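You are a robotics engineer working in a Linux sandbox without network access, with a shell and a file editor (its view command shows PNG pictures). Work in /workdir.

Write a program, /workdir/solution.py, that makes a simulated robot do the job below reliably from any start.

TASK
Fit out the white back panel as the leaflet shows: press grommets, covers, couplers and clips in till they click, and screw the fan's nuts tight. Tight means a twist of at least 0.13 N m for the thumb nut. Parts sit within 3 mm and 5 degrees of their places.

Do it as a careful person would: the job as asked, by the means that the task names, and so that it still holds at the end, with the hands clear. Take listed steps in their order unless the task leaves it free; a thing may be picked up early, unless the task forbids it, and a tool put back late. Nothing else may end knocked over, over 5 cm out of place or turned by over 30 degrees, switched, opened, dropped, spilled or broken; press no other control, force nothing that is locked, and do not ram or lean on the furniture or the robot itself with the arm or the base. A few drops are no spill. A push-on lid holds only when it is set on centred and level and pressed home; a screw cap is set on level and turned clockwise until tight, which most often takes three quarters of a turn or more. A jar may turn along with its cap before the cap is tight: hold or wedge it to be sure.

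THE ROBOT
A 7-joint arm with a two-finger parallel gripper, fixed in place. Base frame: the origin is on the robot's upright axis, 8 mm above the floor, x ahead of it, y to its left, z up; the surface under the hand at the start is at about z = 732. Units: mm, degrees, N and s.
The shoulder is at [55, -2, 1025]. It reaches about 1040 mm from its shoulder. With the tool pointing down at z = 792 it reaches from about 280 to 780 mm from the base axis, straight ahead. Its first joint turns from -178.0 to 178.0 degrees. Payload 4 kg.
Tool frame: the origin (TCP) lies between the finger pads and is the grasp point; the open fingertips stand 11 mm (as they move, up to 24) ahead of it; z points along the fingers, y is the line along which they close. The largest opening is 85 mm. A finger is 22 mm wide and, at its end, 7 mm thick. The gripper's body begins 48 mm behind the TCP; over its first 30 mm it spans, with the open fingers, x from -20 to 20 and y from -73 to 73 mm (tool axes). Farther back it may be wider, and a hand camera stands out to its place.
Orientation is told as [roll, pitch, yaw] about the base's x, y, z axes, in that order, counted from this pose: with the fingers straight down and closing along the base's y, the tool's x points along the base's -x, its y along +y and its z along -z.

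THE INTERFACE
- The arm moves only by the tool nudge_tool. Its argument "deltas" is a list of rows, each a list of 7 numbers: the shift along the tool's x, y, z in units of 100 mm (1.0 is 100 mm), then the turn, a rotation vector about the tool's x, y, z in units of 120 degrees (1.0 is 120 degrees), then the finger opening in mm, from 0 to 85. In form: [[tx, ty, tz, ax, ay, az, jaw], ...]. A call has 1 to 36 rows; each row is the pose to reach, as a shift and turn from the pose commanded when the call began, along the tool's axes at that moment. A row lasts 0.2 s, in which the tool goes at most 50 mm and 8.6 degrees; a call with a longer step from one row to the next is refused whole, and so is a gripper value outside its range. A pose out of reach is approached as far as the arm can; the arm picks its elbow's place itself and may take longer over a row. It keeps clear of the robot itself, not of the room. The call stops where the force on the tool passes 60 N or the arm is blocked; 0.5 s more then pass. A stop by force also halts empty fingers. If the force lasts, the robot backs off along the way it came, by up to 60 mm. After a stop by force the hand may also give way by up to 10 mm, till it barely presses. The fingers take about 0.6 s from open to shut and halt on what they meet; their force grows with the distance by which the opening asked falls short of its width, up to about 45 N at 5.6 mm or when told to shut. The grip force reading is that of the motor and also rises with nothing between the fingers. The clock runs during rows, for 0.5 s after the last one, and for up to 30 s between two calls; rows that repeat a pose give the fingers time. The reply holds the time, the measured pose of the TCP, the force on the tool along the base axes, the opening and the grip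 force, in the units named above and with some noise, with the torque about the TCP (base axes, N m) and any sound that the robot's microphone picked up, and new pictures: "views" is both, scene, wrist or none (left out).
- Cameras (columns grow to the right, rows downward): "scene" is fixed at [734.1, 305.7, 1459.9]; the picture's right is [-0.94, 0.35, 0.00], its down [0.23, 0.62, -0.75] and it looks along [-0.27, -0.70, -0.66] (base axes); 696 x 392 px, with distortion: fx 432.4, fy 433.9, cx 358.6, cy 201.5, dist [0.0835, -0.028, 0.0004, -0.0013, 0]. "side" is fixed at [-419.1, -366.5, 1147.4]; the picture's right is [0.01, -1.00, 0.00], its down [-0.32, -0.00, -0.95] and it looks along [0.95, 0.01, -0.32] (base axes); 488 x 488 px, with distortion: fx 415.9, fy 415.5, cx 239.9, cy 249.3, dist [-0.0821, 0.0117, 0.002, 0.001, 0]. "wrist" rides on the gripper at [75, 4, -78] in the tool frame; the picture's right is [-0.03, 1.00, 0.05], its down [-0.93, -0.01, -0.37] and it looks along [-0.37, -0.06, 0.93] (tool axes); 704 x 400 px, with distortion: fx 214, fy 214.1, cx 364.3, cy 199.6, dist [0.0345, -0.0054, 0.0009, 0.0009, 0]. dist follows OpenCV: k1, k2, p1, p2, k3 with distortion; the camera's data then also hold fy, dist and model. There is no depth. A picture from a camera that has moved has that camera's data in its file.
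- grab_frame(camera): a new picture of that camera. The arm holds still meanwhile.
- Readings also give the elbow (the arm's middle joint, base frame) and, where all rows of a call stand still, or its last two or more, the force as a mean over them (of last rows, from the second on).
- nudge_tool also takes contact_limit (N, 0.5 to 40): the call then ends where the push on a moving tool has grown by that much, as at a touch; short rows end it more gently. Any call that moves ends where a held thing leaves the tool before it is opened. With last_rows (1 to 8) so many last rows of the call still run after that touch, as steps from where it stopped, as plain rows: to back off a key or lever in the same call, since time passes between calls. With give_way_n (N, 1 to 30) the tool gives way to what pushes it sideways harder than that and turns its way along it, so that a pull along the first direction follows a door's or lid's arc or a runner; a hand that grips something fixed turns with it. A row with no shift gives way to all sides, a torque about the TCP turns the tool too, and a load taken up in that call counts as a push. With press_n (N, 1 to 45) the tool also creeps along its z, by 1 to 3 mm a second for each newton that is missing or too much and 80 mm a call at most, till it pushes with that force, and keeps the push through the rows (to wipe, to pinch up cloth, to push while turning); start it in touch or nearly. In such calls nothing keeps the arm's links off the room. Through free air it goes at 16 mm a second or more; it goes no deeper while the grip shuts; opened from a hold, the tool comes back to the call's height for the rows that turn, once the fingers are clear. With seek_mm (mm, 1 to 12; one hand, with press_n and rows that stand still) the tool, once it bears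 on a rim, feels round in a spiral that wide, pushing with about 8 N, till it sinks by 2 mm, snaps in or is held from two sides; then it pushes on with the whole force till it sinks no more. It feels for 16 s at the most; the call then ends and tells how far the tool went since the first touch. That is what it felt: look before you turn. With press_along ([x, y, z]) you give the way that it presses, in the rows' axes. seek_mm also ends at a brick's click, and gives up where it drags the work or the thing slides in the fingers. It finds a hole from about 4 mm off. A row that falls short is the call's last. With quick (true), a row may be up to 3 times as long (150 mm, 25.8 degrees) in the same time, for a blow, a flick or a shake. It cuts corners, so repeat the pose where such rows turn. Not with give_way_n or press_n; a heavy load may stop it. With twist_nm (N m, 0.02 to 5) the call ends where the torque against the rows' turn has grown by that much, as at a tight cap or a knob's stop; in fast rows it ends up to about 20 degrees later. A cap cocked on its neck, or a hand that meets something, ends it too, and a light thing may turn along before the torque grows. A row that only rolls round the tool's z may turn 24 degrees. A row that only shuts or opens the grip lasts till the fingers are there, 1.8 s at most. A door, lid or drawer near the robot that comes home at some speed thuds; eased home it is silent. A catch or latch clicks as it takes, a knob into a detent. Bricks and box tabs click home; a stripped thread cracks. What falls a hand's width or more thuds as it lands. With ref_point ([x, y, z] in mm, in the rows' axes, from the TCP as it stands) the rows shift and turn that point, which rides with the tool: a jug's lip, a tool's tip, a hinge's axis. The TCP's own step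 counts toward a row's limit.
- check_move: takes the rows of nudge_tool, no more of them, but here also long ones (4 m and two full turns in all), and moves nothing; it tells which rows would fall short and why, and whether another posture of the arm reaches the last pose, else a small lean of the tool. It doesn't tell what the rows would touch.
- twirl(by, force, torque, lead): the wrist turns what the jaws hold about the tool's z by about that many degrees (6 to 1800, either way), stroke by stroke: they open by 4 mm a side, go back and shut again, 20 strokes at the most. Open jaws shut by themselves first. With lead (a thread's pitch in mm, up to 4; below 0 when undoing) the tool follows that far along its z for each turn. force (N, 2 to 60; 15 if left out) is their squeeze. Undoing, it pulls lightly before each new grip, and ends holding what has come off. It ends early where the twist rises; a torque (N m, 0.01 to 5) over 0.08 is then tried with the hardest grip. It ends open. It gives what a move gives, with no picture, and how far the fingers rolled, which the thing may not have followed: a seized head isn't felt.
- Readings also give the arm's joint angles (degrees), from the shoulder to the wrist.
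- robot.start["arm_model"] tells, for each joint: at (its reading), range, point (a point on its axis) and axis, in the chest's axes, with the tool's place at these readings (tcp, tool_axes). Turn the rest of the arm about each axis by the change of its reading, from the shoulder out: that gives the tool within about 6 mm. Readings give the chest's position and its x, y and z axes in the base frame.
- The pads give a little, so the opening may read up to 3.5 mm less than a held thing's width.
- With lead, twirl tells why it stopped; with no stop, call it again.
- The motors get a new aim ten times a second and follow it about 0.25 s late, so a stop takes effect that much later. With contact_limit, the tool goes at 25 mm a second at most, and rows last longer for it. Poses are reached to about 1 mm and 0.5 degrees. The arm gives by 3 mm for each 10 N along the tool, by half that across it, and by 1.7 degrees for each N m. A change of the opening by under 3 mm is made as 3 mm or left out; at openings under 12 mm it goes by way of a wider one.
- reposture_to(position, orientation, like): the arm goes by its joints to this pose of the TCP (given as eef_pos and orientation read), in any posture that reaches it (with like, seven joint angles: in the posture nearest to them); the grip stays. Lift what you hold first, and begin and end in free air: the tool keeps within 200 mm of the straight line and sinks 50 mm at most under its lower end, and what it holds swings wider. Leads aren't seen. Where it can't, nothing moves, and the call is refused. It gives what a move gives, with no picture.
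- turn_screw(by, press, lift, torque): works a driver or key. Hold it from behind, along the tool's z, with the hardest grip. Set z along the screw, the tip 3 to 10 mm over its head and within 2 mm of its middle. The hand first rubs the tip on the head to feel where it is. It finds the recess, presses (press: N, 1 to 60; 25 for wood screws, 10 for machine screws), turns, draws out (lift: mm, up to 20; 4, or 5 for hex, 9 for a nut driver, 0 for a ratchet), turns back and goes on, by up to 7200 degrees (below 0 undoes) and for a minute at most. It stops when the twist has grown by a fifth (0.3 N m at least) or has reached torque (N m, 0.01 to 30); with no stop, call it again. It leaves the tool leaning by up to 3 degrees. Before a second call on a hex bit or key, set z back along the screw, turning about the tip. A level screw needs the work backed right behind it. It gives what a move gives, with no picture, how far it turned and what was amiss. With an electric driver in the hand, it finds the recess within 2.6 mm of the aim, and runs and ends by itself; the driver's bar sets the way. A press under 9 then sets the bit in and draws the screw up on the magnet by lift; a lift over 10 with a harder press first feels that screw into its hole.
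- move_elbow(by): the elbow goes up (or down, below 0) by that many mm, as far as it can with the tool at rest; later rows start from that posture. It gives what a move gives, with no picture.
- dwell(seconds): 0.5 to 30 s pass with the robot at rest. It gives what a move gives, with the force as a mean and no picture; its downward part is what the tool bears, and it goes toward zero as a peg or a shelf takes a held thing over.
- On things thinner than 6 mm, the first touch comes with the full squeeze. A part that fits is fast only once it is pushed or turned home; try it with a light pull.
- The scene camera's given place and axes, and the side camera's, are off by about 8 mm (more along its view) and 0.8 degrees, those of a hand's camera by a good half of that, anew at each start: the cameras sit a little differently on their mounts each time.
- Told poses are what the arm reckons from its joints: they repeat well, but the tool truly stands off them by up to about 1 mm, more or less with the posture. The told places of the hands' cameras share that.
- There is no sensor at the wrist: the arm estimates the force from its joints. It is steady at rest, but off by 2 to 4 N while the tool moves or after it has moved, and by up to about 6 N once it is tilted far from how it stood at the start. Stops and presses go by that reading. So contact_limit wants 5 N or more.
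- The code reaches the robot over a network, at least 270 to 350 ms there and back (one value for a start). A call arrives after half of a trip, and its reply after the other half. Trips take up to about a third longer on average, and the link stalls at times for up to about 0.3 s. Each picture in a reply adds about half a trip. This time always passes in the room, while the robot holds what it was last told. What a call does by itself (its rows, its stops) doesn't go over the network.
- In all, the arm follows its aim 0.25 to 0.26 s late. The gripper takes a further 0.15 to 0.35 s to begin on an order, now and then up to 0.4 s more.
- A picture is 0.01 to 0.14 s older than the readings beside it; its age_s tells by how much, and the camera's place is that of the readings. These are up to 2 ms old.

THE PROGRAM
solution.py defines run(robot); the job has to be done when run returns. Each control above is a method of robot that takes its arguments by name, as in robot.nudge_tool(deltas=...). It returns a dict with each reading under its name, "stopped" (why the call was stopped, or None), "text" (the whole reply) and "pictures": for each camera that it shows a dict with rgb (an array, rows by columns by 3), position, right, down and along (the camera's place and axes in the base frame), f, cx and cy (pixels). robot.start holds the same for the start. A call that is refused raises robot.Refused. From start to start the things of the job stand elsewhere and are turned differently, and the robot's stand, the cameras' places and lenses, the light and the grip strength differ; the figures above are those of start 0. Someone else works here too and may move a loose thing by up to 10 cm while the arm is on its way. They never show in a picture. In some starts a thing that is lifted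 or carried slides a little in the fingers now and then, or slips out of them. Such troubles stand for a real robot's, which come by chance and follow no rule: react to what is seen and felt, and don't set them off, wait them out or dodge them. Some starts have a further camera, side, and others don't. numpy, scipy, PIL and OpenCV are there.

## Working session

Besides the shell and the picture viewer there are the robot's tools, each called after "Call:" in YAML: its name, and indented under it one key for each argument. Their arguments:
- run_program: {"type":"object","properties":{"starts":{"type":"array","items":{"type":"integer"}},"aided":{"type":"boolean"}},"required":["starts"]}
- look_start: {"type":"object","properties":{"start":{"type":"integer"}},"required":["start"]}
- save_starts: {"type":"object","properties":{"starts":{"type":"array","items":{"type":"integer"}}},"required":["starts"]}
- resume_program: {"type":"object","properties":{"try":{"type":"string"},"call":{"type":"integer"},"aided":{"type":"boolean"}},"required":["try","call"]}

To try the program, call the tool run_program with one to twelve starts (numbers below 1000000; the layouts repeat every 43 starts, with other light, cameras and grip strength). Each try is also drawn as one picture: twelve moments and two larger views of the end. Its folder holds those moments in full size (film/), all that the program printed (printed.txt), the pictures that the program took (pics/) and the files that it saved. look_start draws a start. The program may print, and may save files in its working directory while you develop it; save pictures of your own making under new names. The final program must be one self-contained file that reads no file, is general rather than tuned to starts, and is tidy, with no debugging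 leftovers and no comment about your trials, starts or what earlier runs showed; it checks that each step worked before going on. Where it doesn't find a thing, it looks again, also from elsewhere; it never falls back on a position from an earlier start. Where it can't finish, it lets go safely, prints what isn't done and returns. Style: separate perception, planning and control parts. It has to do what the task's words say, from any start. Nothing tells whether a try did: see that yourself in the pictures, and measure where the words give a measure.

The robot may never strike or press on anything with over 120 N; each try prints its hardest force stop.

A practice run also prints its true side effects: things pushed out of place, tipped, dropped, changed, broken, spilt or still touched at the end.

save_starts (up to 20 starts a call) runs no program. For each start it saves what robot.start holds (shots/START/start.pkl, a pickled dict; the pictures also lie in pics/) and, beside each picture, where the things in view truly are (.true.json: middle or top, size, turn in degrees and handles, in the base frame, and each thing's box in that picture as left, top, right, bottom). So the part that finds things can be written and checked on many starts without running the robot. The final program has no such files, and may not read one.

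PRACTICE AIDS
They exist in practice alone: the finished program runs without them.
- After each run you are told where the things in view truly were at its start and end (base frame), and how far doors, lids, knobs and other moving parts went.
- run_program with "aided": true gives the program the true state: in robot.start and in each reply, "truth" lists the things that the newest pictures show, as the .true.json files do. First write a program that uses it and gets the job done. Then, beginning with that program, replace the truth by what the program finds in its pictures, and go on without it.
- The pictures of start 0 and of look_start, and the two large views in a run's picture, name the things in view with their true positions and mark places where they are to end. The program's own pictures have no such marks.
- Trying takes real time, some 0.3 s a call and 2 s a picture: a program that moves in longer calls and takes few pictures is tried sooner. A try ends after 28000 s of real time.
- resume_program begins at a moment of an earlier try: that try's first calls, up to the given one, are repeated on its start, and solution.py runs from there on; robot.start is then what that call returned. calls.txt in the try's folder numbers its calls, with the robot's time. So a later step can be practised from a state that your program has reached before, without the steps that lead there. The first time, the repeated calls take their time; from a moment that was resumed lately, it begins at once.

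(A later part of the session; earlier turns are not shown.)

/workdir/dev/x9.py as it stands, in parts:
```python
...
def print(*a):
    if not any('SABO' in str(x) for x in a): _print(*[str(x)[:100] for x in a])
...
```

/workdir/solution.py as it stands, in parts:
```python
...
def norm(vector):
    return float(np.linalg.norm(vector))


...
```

View /workdir/runs/021_start647/film.png

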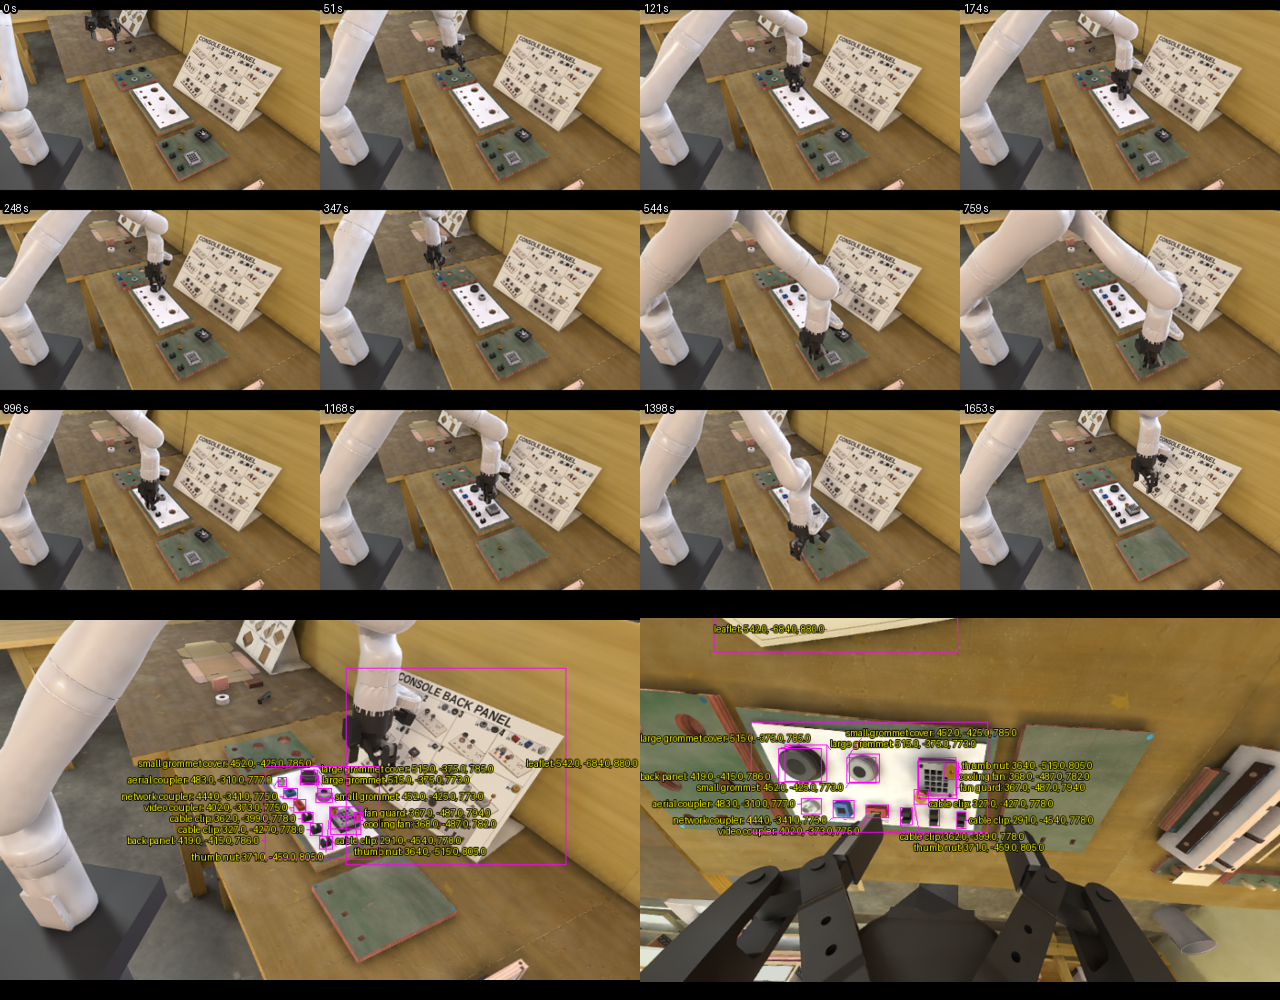

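```bash
cd /workdir/dev; cat > t40.py <<'E'
import numpy as np
# fan guard LG SG LC SC aerial net video clip clip clip nut nut | panel
D={603:"455 -279 768 -122;455 -278 780 58;557 -124 759;514 -192 759;557 -124 770;514 -192 770;505 -74 763;478 -116 760 -122;449 -160 760 -122;373 -274 763 -122;397 -236 763 -122;421 -198 763 -123;461 -306 791;449 -251 791;479 -194 771 -122",
607:"328 -477 772 -137;328 -477 784 -137;466 -353 763;407 -408 763;466 -353 774;407 -408 774;429 -291 767;392 -325 764 -137;353 -361 764 -137;283 -421 767 -138;316 -390 767 -137;250 -451 767 -137;327 -505 795;329 -449 794;374 -401 775 -137",
611:"334 -602 766 -140;334 -602 778 -139;477 -485 757;416 -537 757;477 -485 768;416 -537 768;443 -421 761;405 -454 759 -140;364 -488 759 -140;291 -544 762 -140;326 -515 762 -140;257 -573 762 -140;332 -630 789;336 -574 789;383 -528 770 -140",
615:"331 -536 779 -136;331 -536 791 -136;466 -410 771;408 -466 771;466 -410 782;408 -466 782;428 -349 775;392 -383 772 -136;353 -420 772 -136;252 -512 775 -136;317 -449 775 -136;284 -481 775 -136;330 -564 802;331 -508 802;374 -459 783 -136",
619:"453 -421 772 -136;453 -421 784 134;588 -295 763;530 -350 763;588 -295 774;530 -350 774;549 -233 767;513 -268 764 -136;475 -304 764 -136;406 -365 767 -136;439 -334 767 -137;374 -397 767 -136;452 -449 795;453 -392 795;496 -344 775 -136",
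623:"468 -422 783 -130;468 -422 795 50;589 -282 774;537 -343 774;589 -282 785;537 -343 785;544 -225 778;512 -263 776 -130;478 -304 776 -130;387 -406 779 -130;444 -337 779 -130;415 -372 779 -130;470 -450 806;465 -394 806;503 -341 787 -130",
627:"319 -595 779 -150;319 -594 791 -60;481 -504 770;412 -545 770;481 -504 781;412 -545 781;459 -435 774;415 -461 771 -150;370 -487 771 -150;288 -530 774 -150;327 -507 774 -150;249 -553 774 -150;327 -567 801;313 -622 802;381 -530 782 -150",
631:"229 -489 781 -146;229 -489 793 -56;384 -388 772;318 -433 772;384 -388 783;318 -433 783;357 -321 776;315 -349 774 -146;271 -378 774 -146;155 -451 777 -146;230 -401 777 -146;193 -426 777 -146;223 -517 804;234 -461 804;285 -421 785 -146",
635:"303 -447 777 -146;304 -447 789 -56;459 -347 769;393 -391 769;459 -347 780;393 -391 780;433 -280 773;391 -307 770 -146;347 -337 770 -146;268 -385 773 -146;306 -360 773 -146;231 -409 773 -146;309 -419 800;298 -475 800;361 -379 781 -146",
639:"574 -383 771 -122;575 -383 783 -122;674 -228 762;632 -295 762;674 -228 773;632 -295 773;622 -177 766;595 -220 763 -122;567 -265 763 -122;515 -341 766 -122;539 -303 766 -122;492 -379 766 -122;567 -356 794;580 -411 794;598 -298 774 -122",
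643:"360 -449 774 -130;360 -450 786 -130;481 -310 766;430 -371 766;481 -310 777;430 -371 777;436 -253 770;404 -291 767 -129;370 -332 767 -130;279 -434 770 -130;337 -365 770 -130;308 -400 770 -130;363 -478 797;358 -421 797;395 -368 778 -130",
647:"368 -487 782 -142;367 -487 794 -52;515 -375 773;452 -425 773;515 -375 785;452 -425 785;483 -310 777;444 -341 775 -142;402 -373 775 -142;327 -427 778 -142;362 -399 778 -142;291 -454 778 -142;364 -515 805;371 -459 805;419 -415 786 -142"}
clips=[(35,-47),(80,-47),(125,-47)];nuts=[(65,5),(105,45)]
G=[([(85,25)],-3.5),([(85,25)],8.5),([(-100,28)],-12.5),([(-20,28)],-12.5),([(-100,28)],-1.3),([(-20,28)],-1.3),([(-115,-43)],-8.5),([(-65,-43)],-11),([(-12,-43)],-11)]+[(clips,-8)]*3+[(nuts,19.5)]*2
for s,t in D.items():
    R=[list(map(float,r.split())) for r in t.split(';')];P=R[-1];a=np.radians(P[3]);M=np.array([[np.cos(a),np.sin(a)],[-np.sin(a),np.cos(a)]])
    e=[(min(np.linalg.norm(M@(np.array(r[:2])-P[:2])-g) for g in gs),abs(r[2]-P[2]-z),abs((r[3]-P[3]+45)%90-45) if len(r)>3 else 0) for r,(gs,z) in zip(R,G)]
    print(s,'worst across %.1f mm, height %.1f mm, turn %.0f deg'%tuple(np.max(e,0)))
E
python3 t40.py; cd ..; cmp solution.py dev/final_v1.py && cmp solution.py runs/021_start647/solution.py && echo same; grep -nE "open\(|pickle|truth|log\(|keep\(|import " solution.py | grep -v "np.log"; grep -niE "start [0-9]|trial|earlier run|TODO|debug" solution.py
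```

```text
603 worst across 1.6 mm, height 0.5 mm, turn 1 deg
607 worst across 1.0 mm, height 0.5 mm, turn 1 deg
611 worst across 0.9 mm, height 0.7 mm, turn 1 deg
615 worst across 1.4 mm, height 0.5 mm, turn 0 deg
619 worst across 1.0 mm, height 0.5 mm, turn 1 deg
623 worst across 0.8 mm, height 0.7 mm, turn 0 deg
627 worst across 1.2 mm, height 0.5 mm, turn 0 deg
631 worst across 1.0 mm, height 0.7 mm, turn 0 deg
635 worst across 1.5 mm, height 0.5 mm, turn 0 deg
639 worst across 1.0 mm, height 0.5 mm, turn 0 deg
643 worst across 1.2 mm, height 0.5 mm, turn 1 deg
647 worst across 1.1 mm, height 0.5 mm, turn 0 deg
same
1:from functools import cached_property, lru_cache
2:from itertools import product
4:import cv2
5:import numpy as np
6:from scipy.optimize import least_squares
7:from scipy.spatial.transform import Rotation
```

View /workdir/runs/021_start611/film.png

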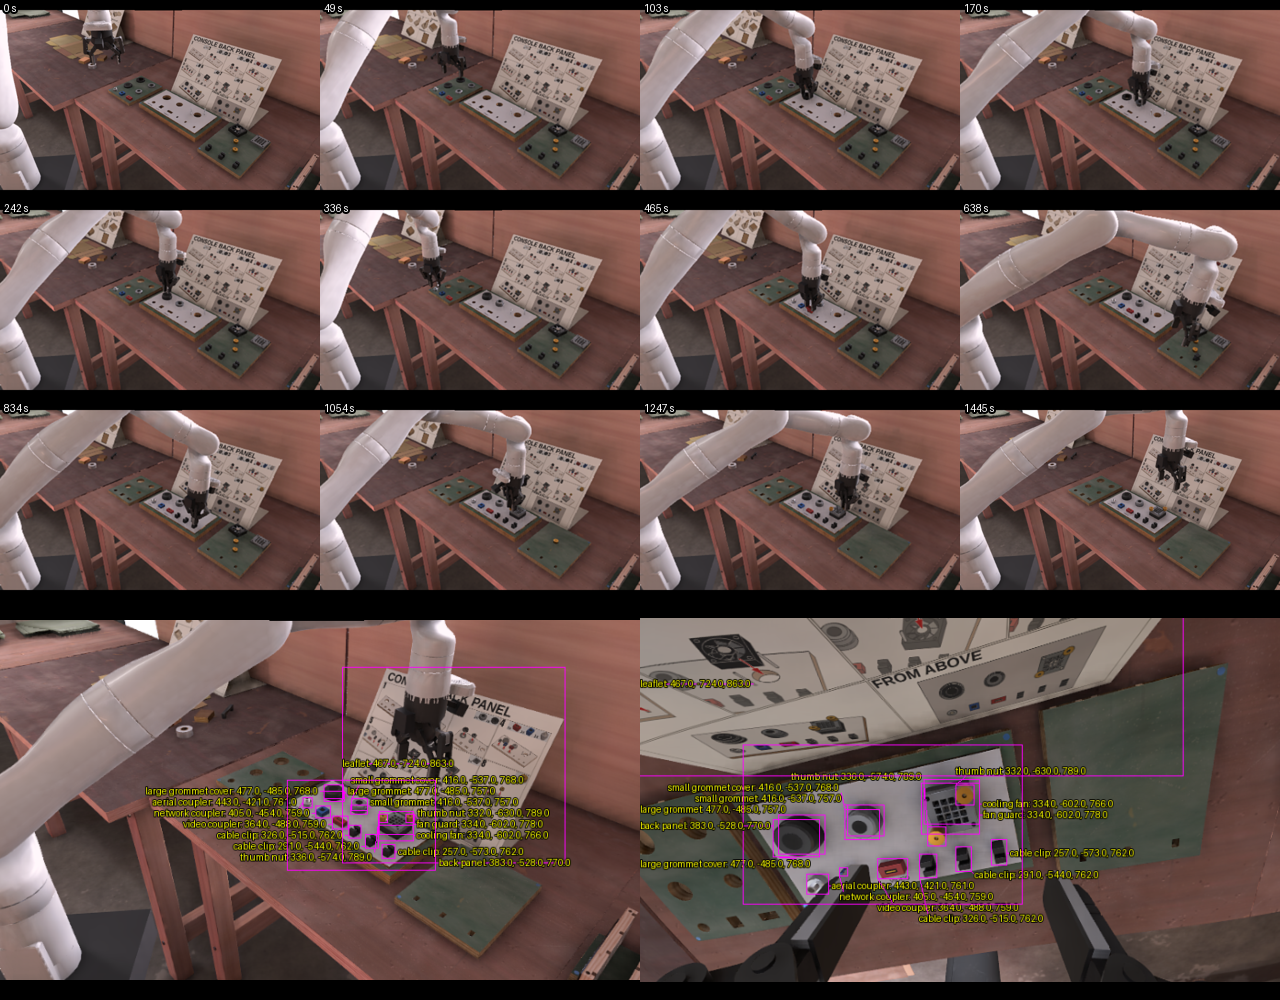

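Call:
run_program:
  starts: [691,694,698,702,706,708,712,714,718,722,726,730]

```text
start 691: the program ran to its end; ended at 1284 s after 411 calls; force stops 0; side effects: none; picture: runs/022_start691/film.png
truly, at the start (base frame, mm): cooling fan middle [490.0, -563.0, 759.0], turned -122.0 degrees; fan guard middle [436.0, -622.0, 756.0], turned -138.0 degrees; large grommet middle [790.0, -77.0, 750.0], turned -121.0 degrees; small grommet middle [746.0, -151.0, 750.0], turned -121.0 degrees; large grommet cover middle [716.0, -34.0, 753.0], turned -118.0 degrees; small grommet cover middle [673.0, -107.0, 753.0], turned -121.0 degrees; aerial coupler middle [663.0, 13.0, 754.0], turned -121.0 degrees; network coupler middle [635.0, -35.0, 752.0], turned -121.0 degrees; video coupler middle [606.0, -83.0, 752.0], turned -121.0 degrees; cable clip middle [372.0, -478.0, 755.0], turned -121.0 degrees; cable clip middle [344.0, -525.0, 755.0], turned -121.0 degrees; cable clip middle [316.0, -573.0, 755.0], turned -121.0 degrees; thumb nut middle [431.0, -539.0, 758.0], turned -26.0 degrees; thumb nut middle [369.0, -583.0, 758.0], turned 7.0 degrees; back panel middle [571.0, -328.0, 775.0], turned -121.0 degrees
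truly, at the end (base frame, mm): cooling fan middle [550.0, -413.0, 771.0], turned -120.0 degrees; fan guard middle [550.0, -414.0, 783.0], turned -120.0 degrees; large grommet middle [646.0, -256.0, 762.0], turned -150.0 degrees; small grommet middle [606.0, -325.0, 762.0], turned -136.0 degrees; large grommet cover middle [646.0, -256.0, 773.0], turned -148.0 degrees; small grommet cover middle [606.0, -325.0, 773.0], turned -135.0 degrees; aerial coupler middle [593.0, -207.0, 766.0], turned -136.0 degrees; network coupler middle [567.0, -250.0, 764.0], turned -121.0 degrees; video coupler middle [540.0, -296.0, 764.0], turned -120.0 degrees; cable clip middle [467.0, -412.0, 767.0], turned -121.0 degrees; cable clip middle [513.0, -334.0, 767.0], turned -120.0 degrees; cable clip middle [490.0, -373.0, 767.0], turned -121.0 degrees; thumb nut middle [543.0, -386.0, 794.0], turned -54.0 degrees; thumb nut middle [557.0, -441.0, 794.0], turned 5.0 degrees; leaflet middle [713.0, -520.0, 868.0], turned -120.0 degrees; back panel middle [571.0, -328.0, 775.0], turned -121.0 degrees
All parts are fitted.

start 694: the program ran to its end; ended at 1347 s after 434 calls; force stops 0; side effects: none; picture: runs/022_start694/film.png
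truly, at the start (base frame, mm): cooling fan middle [180.0, -611.0, 765.0], turned -138.0 degrees; fan guard middle [125.0, -665.0, 762.0], turned -151.0 degrees; large grommet middle [666.0, -295.0, 756.0], turned -147.0 degrees; small grommet middle [595.0, -342.0, 756.0], turned -147.0 degrees; large grommet cover middle [620.0, -224.0, 759.0], turned -147.0 degrees; small grommet cover middle [574.0, -439.0, 750.0], turned -76.0 degrees; aerial coupler middle [591.0, -159.0, 760.0], turned -147.0 degrees; network coupler middle [545.0, -189.0, 757.0], turned -147.0 degrees; video coupler middle [499.0, -220.0, 757.0], turned -147.0 degrees; cable clip middle [115.0, -472.0, 760.0], turned -147.0 degrees; cable clip middle [69.0, -502.0, 760.0], turned -147.0 degrees; cable clip middle [23.0, -532.0, 760.0], turned -147.0 degrees; thumb nut middle [141.0, -577.0, 764.0], turned -12.0 degrees; thumb nut middle [93.0, -611.0, 764.0], turned 22.0 degrees; back panel middle [359.0, -425.0, 780.0], turned -147.0 degrees; leaflet middle [482.0, -668.0, 874.0], turned -148.0 degrees
truly, at the end (base frame, mm): cooling fan middle [302.0, -493.0, 777.0], turned -147.0 degrees; fan guard middle [302.0, -493.0, 789.0], turned -146.0 degrees; large grommet middle [459.0, -394.0, 768.0], turned -161.0 degrees; small grommet middle [392.0, -438.0, 768.0], turned -176.0 degrees; large grommet cover middle [459.0, -394.0, 779.0], turned -162.0 degrees; small grommet cover middle [392.0, -438.0, 779.0], turned -120.0 degrees; aerial coupler middle [432.0, -326.0, 772.0], turned -177.0 degrees; network coupler middle [391.0, -354.0, 769.0], turned -146.0 degrees; video coupler middle [346.0, -383.0, 769.0], turned -147.0 degrees; cable clip middle [267.0, -430.0, 772.0], turned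 -147.0 degrees; cable clip middle [305.0, -405.0, 772.0], turned -147.0 degrees; cable clip middle [230.0, -454.0, 772.0], turned -147.0 degrees; thumb nut middle [308.0, -465.0, 800.0], turned -11.0 degrees; thumb nut middle [297.0, -520.0, 800.0], turned 25.0 degrees; back panel middle [360.0, -425.0, 780.0], turned -147.0 degrees; leaflet middle [482.0, -668.0, 874.0], turned -148.0 degrees
All parts are fitted.

start 698: the program ran to its end; ended at 1332 s after 434 calls; force stops 0; side effects: none; picture: runs/022_start698/film.png
truly, at the start (base frame, mm): cooling fan middle [315.0, -542.0, 763.0], turned -140.0 degrees; fan guard middle [254.0, -586.0, 760.0], turned -132.0 degrees; large grommet middle [642.0, -64.0, 754.0], turned -125.0 degrees; small grommet middle [593.0, -135.0, 754.0], turned -125.0 degrees; large grommet cover middle [572.0, -16.0, 757.0], turned -125.0 degrees; small grommet cover middle [523.0, -87.0, 757.0], turned -125.0 degrees; aerial coupler middle [522.0, 34.0, 758.0], turned -125.0 degrees; network coupler middle [490.0, -11.0, 756.0], turned -125.0 degrees; video coupler middle [458.0, -57.0, 756.0], turned -125.0 degrees; cable clip middle [197.0, -435.0, 759.0], turned -125.0 degrees; cable clip middle [166.0, -480.0, 759.0], turned -125.0 degrees; cable clip middle [134.0, -525.0, 759.0], turned -125.0 degrees; thumb nut middle [264.0, -506.0, 762.0], turned -33.0 degrees; thumb nut middle [191.0, -549.0, 762.0], turned -126.0 degrees; back panel middle [406.0, -300.0, 779.0], turned -125.0 degrees; leaflet middle [580.0, -431.0, 872.0], turned -128.0 degrees
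truly, at the end (base frame, mm): cooling fan middle [378.0, -383.0, 775.0], turned -125.0 degrees; fan guard middle [377.0, -384.0, 787.0], turned -125.0 degrees; large grommet middle [486.0, -234.0, 766.0], turned -155.0 degrees; small grommet middle [441.0, -299.0, 766.0], turned -140.0 degrees; large grommet cover middle [486.0, -234.0, 777.0], turned -155.0 degrees; small grommet cover middle [441.0, -299.0, 777.0], turned -155.0 degrees; aerial coupler middle [437.0, -181.0, 770.0], turned -155.0 degrees; network coupler middle [408.0, -222.0, 768.0], turned -125.0 degrees; video coupler middle [378.0, -265.0, 768.0], turned -125.0 degrees; cable clip middle [322.0, -338.0, 771.0], turned -125.0 degrees; cable clip middle [348.0, -302.0, 771.0], turned -125.0 degrees; cable clip middle [296.0, -375.0, 771.0], turned -125.0 degrees; thumb nut middle [373.0, -356.0, 798.0], turned -51.0 degrees; thumb nut middle [383.0, -412.0, 798.0], turned -128.0 degrees; back panel middle [406.0, -300.0, 779.0], turned -125.0 degrees; leaflet middle [580.0, -431.0, 872.0], turned -128.0 degrees
All parts are fitted.

start 702: the program ran to its end; ended at 1278 s after 403 calls; force stops 0; side effects: none; picture: runs/022_start702/film.png
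truly, at the start (base frame, mm): cooling fan middle [369.0, -612.0, 767.0], turned -140.0 degrees; fan guard middle [316.0, -659.0, 764.0], turned -136.0 degrees; large grommet middle [762.0, -188.0, 758.0], turned -132.0 degrees; small grommet middle [705.0, -252.0, 758.0], turned -132.0 degrees; large grommet cover middle [699.0, -131.0, 761.0], turned -132.0 degrees; small grommet cover middle [642.0, -195.0, 761.0], turned -132.0 degrees; aerial coupler middle [655.0, -75.0, 762.0], turned -132.0 degrees; network coupler middle [618.0, -116.0, 759.0], turned -132.0 degrees; video coupler middle [581.0, -158.0, 760.0], turned -132.0 degrees; cable clip middle [273.0, -498.0, 762.0], turned -132.0 degrees; cable clip middle [236.0, -539.0, 762.0], turned -132.0 degrees; cable clip middle [199.0, -580.0, 762.0], turned -132.0 degrees; thumb nut middle [275.0, -579.0, 766.0], turned -93.0 degrees; thumb nut middle [331.0, -574.0, 766.0], turned -14.0 degrees; back panel middle [498.0, -391.0, 782.0], turned -132.0 degrees
truly, at the end (base frame, mm): cooling fan middle [459.0, -471.0, 779.0], turned -132.0 degrees; fan guard middle [459.0, -471.0, 791.0], turned -132.0 degrees; large grommet middle [585.0, -336.0, 770.0], turned -146.0 degrees; small grommet middle [532.0, -395.0, 770.0], turned -146.0 degrees; large grommet cover middle [585.0, -336.0, 781.0], turned -147.0 degrees; small grommet cover middle [532.0, -395.0, 781.0], turned -163.0 degrees; aerial coupler middle [543.0, -277.0, 774.0], turned -147.0 degrees; network coupler middle [509.0, -314.0, 772.0], turned -132.0 degrees; video coupler middle [474.0, -353.0, 772.0], turned -132.0 degrees; cable clip middle [379.0, -452.0, 775.0], turned -132.0 degrees; cable clip middle [439.0, -385.0, 775.0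], turned -132.0 degrees; cable clip middle [409.0, -419.0, 775.0], turned -132.0 degrees; thumb nut middle [458.0, -442.0, 802.0], turned -80.0 degrees; thumb nut middle [460.0, -499.0, 802.0], turned -13.0 degrees; back panel middle [498.0, -391.0, 782.0], turned -132.0 degrees; leaflet middle [623.0, -634.0, 876.0], turned -137.0 degrees
All parts are fitted.

start 706: the program ran to its end; ended at 1328 s after 431 calls; force stops 0; side effects: none; picture: runs/022_start706/film.png
truly, at the start (base frame, mm): cooling fan middle [391.0, -690.0, 766.0], turned -129.0 degrees; fan guard middle [322.0, -735.0, 763.0], turned 68.0 degrees; large grommet middle [740.0, -246.0, 758.0], turned -129.0 degrees; small grommet middle [686.0, -312.0, 758.0], turned -129.0 degrees; large grommet cover middle [674.0, -192.0, 761.0], turned -129.0 degrees; small grommet cover middle [620.0, -259.0, 761.0], turned -129.0 degrees; aerial coupler middle [627.0, -139.0, 762.0], turned -129.0 degrees; network coupler middle [592.0, -181.0, 759.0], turned -129.0 degrees; video coupler middle [557.0, -225.0, 759.0], turned -129.0 degrees; cable clip middle [268.0, -581.0, 762.0], turned -129.0 degrees; cable clip middle [233.0, -624.0, 762.0], turned -129.0 degrees; cable clip middle [199.0, -667.0, 762.0], turned -129.0 degrees; thumb nut middle [287.0, -638.0, 765.0], turned 63.0 degrees; thumb nut middle [332.0, -652.0, 765.0], turned -45.0 degrees; back panel middle [487.0, -462.0, 782.0], turned -129.0 degrees
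truly, at the end (base frame, mm): cooling fan middle [452.0, -544.0, 778.0], turned -129.0 degrees; fan guard middle [452.0, -544.0, 790.0], turned 51.0 degrees; large grommet middle [571.0, -402.0, 770.0], turned -144.0 degrees; small grommet middle [521.0, -464.0, 770.0], turned -145.0 degrees; large grommet cover middle [571.0, -402.0, 781.0], turned -142.0 degrees; small grommet cover middle [521.0, -464.0, 781.0], turned -145.0 degrees; aerial coupler middle [525.0, -346.0, 774.0], turned -162.0 degrees; network coupler middle [494.0, -385.0, 771.0], turned -129.0 degrees; video coupler middle [460.0, -426.0, 771.0], turned -129.0 degrees; cable clip middle [399.0, -495.0, 774.0], turned -129.0 degrees; cable clip middle [428.0, -460.0, 774.0], turned -129.0 degrees; cable clip middle [371.0, -530.0, 774.0], turned -129.0 degrees; thumb nut middle [449.0, -516.0, 801.0], turned 59.0 degrees; thumb nut middle [455.0, -572.0, 801.0], turned -49.0 degrees; back panel middle [486.0, -462.0, 782.0], turned -129.0 degrees; leaflet middle [674.0, -678.0, 876.0], turned -136.0 degrees
guard: something has been moved
All parts are fitted.

start 708: the program ran to its end; ended at 1291 s after 425 calls; force stops 0; side effects: none; picture: runs/022_start708/film.png
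truly, at the start (base frame, mm): cooling fan middle [422.0, -615.0, 757.0], turned -136.0 degrees; fan guard middle [391.0, -685.0, 754.0], turned -134.0 degrees; large grommet middle [728.0, -131.0, 749.0], turned -120.0 degrees; small grommet middle [685.0, -206.0, 749.0], turned -120.0 degrees; large grommet cover middle [655.0, -89.0, 752.0], turned -120.0 degrees; small grommet cover middle [611.0, -163.0, 752.0], turned -120.0 degrees; aerial coupler middle [600.0, -43.0, 753.0], turned -120.0 degrees; network coupler middle [573.0, -90.0, 750.0], turned -120.0 degrees; video coupler middle [545.0, -138.0, 750.0], turned -121.0 degrees; cable clip middle [313.0, -535.0, 753.0], turned -120.0 degrees; cable clip middle [285.0, -583.0, 753.0], turned -120.0 degrees; cable clip middle [257.0, -630.0, 753.0], turned -120.0 degrees; thumb nut middle [397.0, -566.0, 756.0], turned 68.0 degrees; thumb nut middle [343.0, -608.0, 756.0], turned 155.0 degrees; back panel middle [511.0, -384.0, 773.0], turned -120.0 degrees
truly, at the end (base frame, mm): cooling fan middle [489.0, -470.0, 769.0], turned -121.0 degrees; fan guard middle [489.0, -470.0, 781.0], turned -120.0 degrees; large grommet middle [586.0, -312.0, 761.0], turned -136.0 degrees; small grommet middle [545.0, -381.0, 761.0], turned -151.0 degrees; large grommet cover middle [586.0, -312.0, 772.0], turned -134.0 degrees; small grommet cover middle [545.0, -381.0, 772.0], turned -150.0 degrees; aerial coupler middle [532.0, -263.0, 765.0], turned -151.0 degrees; network coupler middle [507.0, -307.0, 762.0], turned -120.0 degrees; video coupler middle [480.0, -352.0, 762.0], turned -121.0 degrees; cable clip middle [407.0, -468.0, 765.0], turned -120.0 degrees; cable clip middle [453.0, -391.0, 765.0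], turned -120.0 degrees; cable clip middle [430.0, -430.0, 765.0], turned -120.0 degrees; thumb nut middle [482.0, -443.0, 792.0], turned 59.0 degrees; thumb nut middle [497.0, -498.0, 792.0], turned 154.0 degrees; back panel middle [511.0, -384.0, 773.0], turned -120.0 degrees; leaflet middle [659.0, -615.0, 867.0], turned -131.0 degrees
All parts are fitted.

start 712: the program ran to its end; ended at 1241 s after 410 calls; force stops 0; side effects: none; picture: runs/022_start712/film.png
truly, at the start (base frame, mm): cooling fan middle [404.0, -616.0, 757.0], turned -121.0 degrees; fan guard middle [371.0, -675.0, 754.0], turned -126.0 degrees; large grommet middle [740.0, -135.0, 749.0], turned -125.0 degrees; small grommet middle [690.0, -205.0, 749.0], turned -125.0 degrees; large grommet cover middle [670.0, -86.0, 752.0], turned -125.0 degrees; small grommet cover middle [621.0, -156.0, 752.0], turned -125.0 degrees; aerial coupler middle [620.0, -36.0, 753.0], turned -125.0 degrees; network coupler middle [588.0, -81.0, 750.0], turned -125.0 degrees; video coupler middle [556.0, -126.0, 750.0], turned -125.0 degrees; cable clip middle [292.0, -502.0, 753.0], turned -125.0 degrees; cable clip middle [260.0, -547.0, 753.0], turned -125.0 degrees; cable clip middle [229.0, -592.0, 753.0], turned -125.0 degrees; thumb nut middle [322.0, -635.0, 756.0], turned 54.0 degrees; thumb nut middle [289.0, -647.0, 756.0], turned -31.0 degrees
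truly, at the end (base frame, mm): cooling fan middle [473.0, -451.0, 769.0], turned -125.0 degrees; fan guard middle [474.0, -452.0, 781.0], turned -125.0 degrees; large grommet middle [583.0, -302.0, 761.0], turned -156.0 degrees; small grommet middle [536.0, -368.0, 761.0], turned -155.0 degrees; large grommet cover middle [583.0, -302.0, 772.0], turned -156.0 degrees; small grommet cover middle [536.0, -368.0, 772.0], turned -140.0 degrees; aerial coupler middle [533.0, -249.0, 765.0], turned -154.0 degrees; network coupler middle [504.0, -290.0, 762.0], turned -125.0 degrees; video coupler middle [474.0, -333.0, 762.0], turned -125.0 degrees; cable clip middle [392.0, -443.0, 765.0], turned -125.0 degrees; cable clip middle [443.0, -369.0, 765.0], turned -125.0 degrees; cable clip middle [417.0, -406.0, 765.0], turned -125.0 degrees; thumb nut middle [469.0, -424.0, 792.0], turned 54.0 degrees; thumb nut middle [478.0, -480.0, 792.0], turned -49.0 degrees; back panel middle [502.0, -368.0, 773.0], turned -125.0 degrees; leaflet middle [714.0, -522.0, 867.0], turned -111.0 degrees
All parts are fitted.

start 714: the program ran to its end; ended at 1273 s after 411 calls; force stops 0; side effects: none; picture: runs/022_start714/film.png
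truly, at the start (base frame, mm): cooling fan middle [343.0, -560.0, 773.0], turned -129.0 degrees; fan guard middle [275.0, -603.0, 770.0], turned -110.0 degrees; large grommet middle [683.0, -103.0, 764.0], turned -128.0 degrees; small grommet middle [631.0, -171.0, 764.0], turned -128.0 degrees; large grommet cover middle [616.0, -51.0, 767.0], turned -128.0 degrees; small grommet cover middle [563.0, -118.0, 767.0], turned -127.0 degrees; aerial coupler middle [567.0, 1.0, 768.0], turned -128.0 degrees; network coupler middle [534.0, -43.0, 766.0], turned -128.0 degrees; video coupler middle [500.0, -87.0, 766.0], turned -128.0 degrees; cable clip middle [220.0, -451.0, 769.0], turned -128.0 degrees; cable clip middle [187.0, -494.0, 769.0], turned -128.0 degrees; cable clip middle [153.0, -538.0, 769.0], turned -128.0 degrees; thumb nut middle [221.0, -523.0, 772.0], turned 118.0 degrees; thumb nut middle [286.0, -523.0, 772.0], turned 119.0 degrees; back panel middle [436.0, -326.0, 789.0], turned -128.0 degrees; leaflet middle [595.0, -497.0, 882.0], turned -131.0 degrees
truly, at the end (base frame, mm): cooling fan middle [405.0, -409.0, 785.0], turned -128.0 degrees; fan guard middle [405.0, -409.0, 797.0], turned -128.0 degrees; large grommet middle [519.0, -264.0, 776.0], turned -143.0 degrees; small grommet middle [470.0, -327.0, 776.0], turned -143.0 degrees; large grommet cover middle [519.0, -264.0, 787.0], turned -142.0 degrees; small grommet cover middle [470.0, -327.0, 787.0], turned -158.0 degrees; aerial coupler middle [472.0, -209.0, 780.0], turned -157.0 degrees; network coupler middle [442.0, -248.0, 778.0], turned -128.0 degrees; video coupler middle [409.0, -290.0, 778.0], turned -128.0 degrees; cable clip middle [323.0, -397.0, 781.0], turned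 -128.0 degrees; cable clip middle [350.0, -361.0, 781.0], turned -127.0 degrees; cable clip middle [377.0, -325.0, 781.0], turned -127.0 degrees; thumb nut middle [400.0, -381.0, 808.0], turned 107.0 degrees; thumb nut middle [408.0, -437.0, 808.0], turned 112.0 degrees; back panel middle [436.0, -326.0, 789.0], turned -128.0 degrees; leaflet middle [595.0, -497.0, 882.0], turned -131.0 degrees
All parts are fitted.

start 718: the program ran to its end; ended at 1288 s after 402 calls; force stops 0; side effects: none; picture: runs/022_start718/film.png
truly, at the start (base frame, mm): cooling fan middle [229.0, -720.0, 755.0], turned -142.0 degrees; fan guard middle [171.0, -761.0, 752.0], turned -149.0 degrees; large grommet middle [682.0, -377.0, 747.0], turned -144.0 degrees; small grommet middle [613.0, -428.0, 747.0], turned -144.0 degrees; large grommet cover middle [632.0, -309.0, 750.0], turned -144.0 degrees; small grommet cover middle [562.0, -360.0, 750.0], turned -144.0 degrees; aerial coupler middle [600.0, -245.0, 751.0], turned -144.0 degrees; network coupler middle [556.0, -278.0, 748.0], turned -144.0 degrees; video coupler middle [511.0, -311.0, 748.0], turned -144.0 degrees; cable clip middle [140.0, -582.0, 751.0], turned -144.0 degrees; cable clip middle [96.0, -615.0, 751.0], turned -144.0 degrees; cable clip middle [51.0, -647.0, 751.0], turned -144.0 degrees; thumb nut middle [136.0, -699.0, 754.0], turned 142.0 degrees; thumb nut middle [184.0, -647.0, 754.0], turned -141.0 degrees; back panel middle [382.0, -523.0, 771.0], turned -144.0 degrees
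truly, at the end (base frame, mm): cooling fan middle [328.0, -594.0, 767.0], turned -144.0 degrees; fan guard middle [328.0, -593.0, 779.0], turned -144.0 degrees; large grommet middle [479.0, -487.0, 759.0], turned -159.0 degrees; small grommet middle [414.0, -534.0, 759.0], turned -159.0 degrees; large grommet cover middle [479.0, -487.0, 770.0], turned -174.0 degrees; small grommet cover middle [414.0, -534.0, 770.0], turned -159.0 degrees; aerial coupler middle [449.0, -420.0, 763.0], turned -174.0 degrees; network coupler middle [409.0, -450.0, 760.0], turned -144.0 degrees; video coupler middle [366.0, -481.0, 760.0], turned -144.0 degrees; cable clip middle [253.0, -558.0, 763.0], turned -144.0 degrees; cable clip middle [326.0, -505.0, 763.0], turned -144.0 degrees; cable clip middle [289.0, -532.0, 763.0], turned -144.0 degrees; thumb nut middle [332.0, -565.0, 790.0], turned 135.0 degrees; thumb nut middle [323.0, -621.0, 790.0], turned -151.0 degrees; back panel middle [382.0, -523.0, 771.0], turned -144.0 degrees; leaflet middle [452.0, -814.0, 865.0], turned -141.0 degrees
All parts are fitted.

start 722: the program ran to its end; ended at 1271 s after 414 calls; force stops 0; side effects: none; picture: runs/022_start722/film.png
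truly, at the start (base frame, mm): cooling fan middle [438.0, -505.0, 762.0], turned -112.0 degrees; fan guard middle [392.0, -570.0, 759.0], turned -107.0 degrees; large grommet middle [749.0, -17.0, 753.0], turned -121.0 degrees; small grommet middle [704.0, -91.0, 753.0], turned -121.0 degrees; large grommet cover middle [676.0, 26.0, 756.0], turned -121.0 degrees; small grommet cover middle [632.0, -47.0, 756.0], turned -121.0 degrees; aerial coupler middle [622.0, 73.0, 757.0], turned -121.0 degrees; network coupler middle [594.0, 26.0, 755.0], turned -121.0 degrees; video coupler middle [565.0, -23.0, 755.0], turned -121.0 degrees; cable clip middle [329.0, -416.0, 758.0], turned -121.0 degrees; cable clip middle [301.0, -463.0, 758.0], turned -121.0 degrees; cable clip middle [272.0, -511.0, 758.0], turned -121.0 degrees; thumb nut middle [377.0, -490.0, 761.0], turned -126.0 degrees; thumb nut middle [376.0, -429.0, 761.0], turned -142.0 degrees
truly, at the end (base frame, mm): cooling fan middle [506.0, -353.0, 774.0], turned -121.0 degrees; fan guard middle [506.0, -354.0, 786.0], turned -121.0 degrees; large grommet middle [604.0, -196.0, 765.0], turned -136.0 degrees; small grommet middle [563.0, -265.0, 765.0], turned -150.0 degrees; large grommet cover middle [604.0, -196.0, 776.0], turned -138.0 degrees; small grommet cover middle [563.0, -265.0, 776.0], turned -151.0 degrees; aerial coupler middle [551.0, -147.0, 769.0], turned -151.0 degrees; network coupler middle [525.0, -190.0, 767.0], turned -121.0 degrees; video coupler middle [498.0, -235.0, 767.0], turned -121.0 degrees; cable clip middle [424.0, -350.0, 770.0], turned -121.0 degrees; cable clip middle [470.0, -273.0, 770.0], turned -121.0 degrees; cable clip middle [447.0, -312.0, 770.0], turned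 -121.0 degrees; thumb nut middle [513.0, -381.0, 797.0], turned -124.0 degrees; thumb nut middle [500.0, -326.0, 797.0], turned -136.0 degrees; back panel middle [529.0, -268.0, 778.0], turned -121.0 degrees; leaflet middle [788.0, -401.0, 871.0], turned -119.0 degrees
All parts are fitted.

start 726: the program ran to its end; ended at 1326 s after 432 calls; force stops 0; side effects: none; picture: runs/022_start726/film.png
truly, at the start (base frame, mm): cooling fan middle [449.0, -607.0, 758.0], turned -121.0 degrees; fan guard middle [399.0, -672.0, 755.0], turned -85.0 degrees; large grommet middle [763.0, -129.0, 749.0], turned -123.0 degrees; small grommet middle [716.0, -201.0, 749.0], turned -123.0 degrees; large grommet cover middle [691.0, -83.0, 752.0], turned -123.0 degrees; small grommet cover middle [644.0, -155.0, 752.0], turned -133.0 degrees; aerial coupler middle [639.0, -35.0, 753.0], turned -123.0 degrees; network coupler middle [609.0, -81.0, 750.0], turned -123.0 degrees; video coupler middle [579.0, -128.0, 750.0], turned -123.0 degrees; cable clip middle [330.0, -514.0, 753.0], turned -123.0 degrees; cable clip middle [301.0, -560.0, 753.0], turned -123.0 degrees; cable clip middle [271.0, -607.0, 753.0], turned -123.0 degrees; thumb nut middle [325.0, -660.0, 757.0], turned -42.0 degrees; thumb nut middle [365.0, -563.0, 757.0], turned -122.0 degrees
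truly, at the end (base frame, mm): cooling fan middle [509.0, -457.0, 770.0], turned -123.0 degrees; fan guard middle [509.0, -456.0, 782.0], turned -123.0 degrees; large grommet middle [613.0, -303.0, 761.0], turned -137.0 degrees; small grommet middle [569.0, -370.0, 761.0], turned -137.0 degrees; large grommet cover middle [613.0, -303.0, 772.0], turned -153.0 degrees; small grommet cover middle [569.0, -370.0, 772.0], turned -150.0 degrees; aerial coupler middle [561.0, -252.0, 765.0], turned -153.0 degrees; network coupler middle [534.0, -294.0, 762.0], turned -123.0 degrees; video coupler middle [505.0, -339.0, 762.0], turned -123.0 degrees; cable clip middle [427.0, -451.0, 765.0], turned -123.0 degrees; cable clip middle [476.0, -376.0, 765.0], turned -123.0 degrees; cable clip middle [452.0, -414.0, 765.0], turned -123.0 degrees; thumb nut middle [516.0, -485.0, 793.0], turned -55.0 degrees; thumb nut middle [504.0, -429.0, 793.0], turned -123.0 degrees; back panel middle [535.0, -372.0, 773.0], turned -123.0 degrees; leaflet middle [813.0, -447.0, 867.0], turned -130.0 degrees
All parts are fitted.

start 730: the program ran to its end; ended at 1243 s after 408 calls; force stops 0; side effects: none; picture: runs/022_start730/film.png
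truly, at the start (base frame, mm): cooling fan middle [246.0, -641.0, 770.0], turned -130.0 degrees; fan guard middle [189.0, -682.0, 767.0], turned -140.0 degrees; large grommet middle [731.0, -318.0, 761.0], turned -144.0 degrees; small grommet middle [661.0, -369.0, 761.0], turned -144.0 degrees; large grommet cover middle [681.0, -249.0, 764.0], turned -144.0 degrees; small grommet cover middle [611.0, -300.0, 764.0], turned -144.0 degrees; aerial coupler middle [650.0, -186.0, 765.0], turned -144.0 degrees; network coupler middle [605.0, -218.0, 763.0], turned -144.0 degrees; video coupler middle [560.0, -250.0, 763.0], turned -144.0 degrees; cable clip middle [188.0, -519.0, 766.0], turned -144.0 degrees; cable clip middle [143.0, -551.0, 766.0], turned -144.0 degrees; cable clip middle [98.0, -583.0, 766.0], turned -144.0 degrees; thumb nut middle [199.0, -583.0, 769.0], turned 116.0 degrees; thumb nut middle [242.0, -580.0, 769.0], turned -125.0 degrees; edge pull middle [-138.0, -683.0, 769.0], turned -144.0 degrees; drawer side middle [21.0, -756.0, 782.0], turned -144.0 degrees
truly, at the end (base frame, mm): cooling fan middle [375.0, -531.0, 782.0], turned -144.0 degrees; fan guard middle [375.0, -531.0, 794.0], turned -144.0 degrees; large grommet middle [527.0, -426.0, 773.0], turned -159.0 degrees; small grommet middle [462.0, -473.0, 773.0], turned -175.0 degrees; large grommet cover middle [527.0, -426.0, 784.0], turned -159.0 degrees; small grommet cover middle [462.0, -473.0, 784.0], turned -174.0 degrees; aerial coupler middle [498.0, -359.0, 777.0], turned -159.0 degrees; network coupler middle [457.0, -389.0, 775.0], turned -144.0 degrees; video coupler middle [414.0, -419.0, 775.0], turned -144.0 degrees; cable clip middle [300.0, -496.0, 778.0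], turned -144.0 degrees; cable clip middle [374.0, -444.0, 778.0], turned -144.0 degrees; cable clip middle [337.0, -470.0, 778.0], turned -144.0 degrees; thumb nut middle [379.0, -503.0, 805.0], turned 131.0 degrees; thumb nut middle [370.0, -559.0, 805.0], turned -128.0 degrees; back panel middle [429.0, -461.0, 786.0], turned -144.0 degrees; leaflet middle [514.0, -720.0, 879.0], turned -161.0 degrees
All parts are fitted.
```

```bash
cd /workdir/dev; python3 - <<'E'
s=open('t40.py').read()
i=s.index('D={');j=s.index('clips=')
D='''D={691:"550 -413 771 -120;550 -414 783 -120;646 -256 762;606 -325 762;646 -256 773;606 -325 773;593 -207 766;567 -250 764 -121;540 -296 764 -120;467 -412 767 -121;513 -334 767 -120;490 -373 767 -121;543 -386 794;557 -441 794;571 -328 775 -121",
694:"302 -493 777 -147;302 -493 789 -146;459 -394 768;392 -438 768;459 -394 779;392 -438 779;432 -326 772;391 -354 769 -146;346 -383 769 -147;267 -430 772 -147;305 -405 772 -147;230 -454 772 -147;308 -465 800;297 -520 800;360 -425 780 -147",
698:"378 -383 775 -125;377 -384 787 -125;486 -234 766;441 -299 766;486 -234 777;441 -299 777;437 -181 770;408 -222 768 -125;378 -265 768 -125;322 -338 771 -125;348 -302 771 -125;296 -375 771 -125;373 -356 798;383 -412 798;406 -300 779 -125",
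702:"459 -471 779 -132;459 -471 791 -132;585 -336 770;532 -395 770;585 -336 781;532 -395 781;543 -277 774;509 -314 772 -132;474 -353 772 -132;379 -452 775 -132;439 -385 775 -132;409 -419 775 -132;458 -442 802;460 -499 802;498 -391 782 -132",
706:"452 -544 778 -129;452 -544 790 51;571 -402 770;521 -464 770;571 -402 781;521 -464 781;525 -346 774;494 -385 771 -129;460 -426 771 -129;399 -495 774 -129;428 -460 774 -129;371 -530 774 -129;449 -516 801;455 -572 801;486 -462 782 -129",
708:"489 -470 769 -121;489 -470 781 -120;586 -312 761;545 -381 761;586 -312 772;545 -381 772;532 -263 765;507 -307 762 -120;480 -352 762 -121;407 -468 765 -120;453 -391 765 -120;430 -430 765 -120;482 -443 792;497 -498 792;511 -384 773 -120",
712:"473 -451 769 -125;474 -452 781 -125;583 -302 761;536 -368 761;583 -302 772;536 -368 772;533 -249 765;504 -290 762 -125;474 -333 762 -125;392 -443 765 -125;443 -369 765 -125;417 -406 765 -125;469 -424 792;478 -480 792;502 -368 773 -125",
714:"405 -409 785 -128;405 -409 797 -128;519 -264 776;470 -327 776;519 -264 787;470 -327 787;472 -209 780;442 -248 778 -128;409 -290 778 -128;323 -397 781 -128;350 -361 781 -127;377 -325 781 -127;400 -381 808;408 -437 808;436 -326 789 -128",
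718:"328 -594 767 -144;328 -593 779 -144;479 -487 759;414 -534 759;479 -487 770;414 -534 770;449 -420 763;409 -450 760 -144;366 -481 760 -144;253 -558 763 -144;326 -505 763 -144;289 -532 763 -144;332 -565 790;323 -621 790;382 -523 771 -144",
722:"506 -353 774 -121;506 -354 786 -121;604 -196 765;563 -265 765;604 -196 776;563 -265 776;551 -147 769;525 -190 767 -121;498 -235 767 -121;424 -350 770 -121;470 -273 770 -121;447 -312 770 -121;513 -381 797;500 -326 797;529 -268 778 -121",
726:"509 -457 770 -123;509 -456 782 -123;613 -303 761;569 -370 761;613 -303 772;569 -370 772;561 -252 765;534 -294 762 -123;505 -339 762 -123;427 -451 765 -123;476 -376 765 -123;452 -414 765 -123;516 -485 793;504 -429 793;535 -372 773 -123",
730:"375 -531 782 -144;375 -531 794 -144;527 -426 773;462 -473 773;527 -426 784;462 -473 784;498 -359 777;457 -389 775 -144;414 -419 775 -144;300 -496 778 -144;374 -444 778 -144;337 -470 778 -144;379 -503 805;370 -559 805;429 -461 786 -144"}
'''
exec(s[:i]+D+s[j:])
E
cd ../runs; for d in 021_* 022_*; do echo -n "$d:$(ls $d/pics/*wrist.png | wc -l) "; done; echo; grep grab_frame 022_start706/calls.txt | tail -24 | tr '\n' ';'; echo; ls 022_start706/pics/*wrist.png | tail -24 | xargs -n1 basename | tr '\n' ' '
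```

```text
691 worst across 1.5 mm, height 0.7 mm, turn 1 deg
694 worst across 1.1 mm, height 0.5 mm, turn 1 deg
698 worst across 1.0 mm, height 0.7 mm, turn 0 deg
702 worst across 1.2 mm, height 1.0 mm, turn 0 deg
706 worst across 0.8 mm, height 0.5 mm, turn 0 deg
708 worst across 1.2 mm, height 0.5 mm, turn 1 deg
712 worst across 1.2 mm, height 0.5 mm, turn 0 deg
714 worst across 1.7 mm, height 0.7 mm, turn 1 deg
718 worst across 1.0 mm, height 0.5 mm, turn 0 deg
722 worst across 1.0 mm, height 0.7 mm, turn 0 deg
726 worst across 1.1 mm, height 0.5 mm, turn 0 deg
730 worst across 1.3 mm, height 0.7 mm, turn 0 deg
021_start603:69 021_start607:70 021_start611:81 021_start615:70 021_start619:70 021_start623:70 021_start627:69 021_start631:69 021_start635:69 021_start639:69 021_start643:70 021_start647:92 022_start691:69 022_start694:84 022_start698:70 022_start702:69 022_start706:76 022_start708:69 022_start712:69 022_start714:69 022_start718:69 022_start722:69 022_start726:72 022_start730:69 
291 655.2 s grab_frame;293 659.3 s grab_frame;299 672.0 s grab_frame;311 701.1 s grab_frame;313 704.5 s grab_frame;315 709.1 s grab_frame;320 718.0 s grab_frame;322 721.2 s grab_frame;324 724.6 s grab_frame;326 740.1 s grab_frame;328 743.6 s grab_frame;330 747.2 s grab_frame;332 762.9 s grab_frame;340 779.0 s grab_frame;353 808.0 s grab_frame;355 811.5 s grab_frame;357 815.5 s grab_frame;363 829.1 s grab_frame;374 853.7 s grab_frame;390 1058.5 s grab_frame;392 1062.1 s grab_frame;394 1066.2 s grab_frame;401 1081.2 s grab_frame;413 1118.8 s grab_frame;
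336_wrist.png 338_wrist.png 344_wrist.png 357_wrist.png 359_wrist.png 362_wrist.png 367_wrist.png 369_wrist.png 371_wrist.png 373_wrist.png 375_wrist.png 378_wrist.png 380_wrist.png 388_wrist.png 402_wrist.png 404_wrist.png 406_wrist.png 412_wrist.png 424_wrist.png 443_wrist.png 445_wrist.png 447_wrist.png 454_wrist.png 467_wrist.png 
```

```bash
cd /workdir/runs; python3 - <<'E'
from PIL import Image,ImageDraw
import glob
fs=['022_start706/pics/%d_wrist.png'%n for n in (357,359,362,367,371,378)]
W=Image.new('RGB',(3*528,2*300))
for i,f in enumerate(fs):
    im=Image.open(f).convert('RGB').resize((528,300)); ImageDraw.Draw(im).text((4,4),f[-13:-10],fill='yellow'); W.paste(im,(i%3*528,i//3*300))
W.save('../dev/a.png')
E
for d in 022_start726 022_start698; do grep grab_frame $d/calls.txt | awk '{printf "%s ",$1}'; echo; ls $d/pics/*wrist.png | xargs -n1 basename | cut -c1-3 | tr '\n' ' '; echo; done
```

```text
4 6 8 10 12 14 17 19 21 23 25 27 29 35 51 53 55 64 82 84 86 92 110 112 114 120 129 145 147 149 156 172 174 177 183 185 187 199 201 203 209 226 228 231 238 255 257 260 267 284 286 288 294 309 311 313 319 333 335 337 343 356 358 360 366 376 394 396 399 405 415 
000 006 008 011 013 016 018 023 025 028 030 033 035 038 046 068 070 073 084 106 108 110 117 138 141 143 150 160 178 180 182 190 208 210 213 220 222 224 237 239 242 248 266 269 272 279 298 300 303 310 329 331 333 339 355 357 359 366 380 382 385 391 405 407 409 415 426 447 449 452 458 469 
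4 6 8 10 12 14 17 20 22 24 26 28 30 37 53 55 57 65 83 85 87 93 108 110 112 120 137 139 141 150 167 169 171 177 189 191 193 200 202 221 223 226 232 246 248 250 258 276 278 280 287 302 304 306 314 327 329 331 340 354 356 358 365 375 392 394 396 405 417 
000 006 008 011 013 016 018 023 026 029 031 034 036 039 048 069 071 074 084 106 108 110 117 135 137 140 149 168 170 173 183 201 204 206 212 226 228 230 238 240 260 262 266 272 287 289 292 300 320 322 324 331 347 349 351 360 374 376 378 387 402 404 406 414 424 445 447 449 458 471 
```

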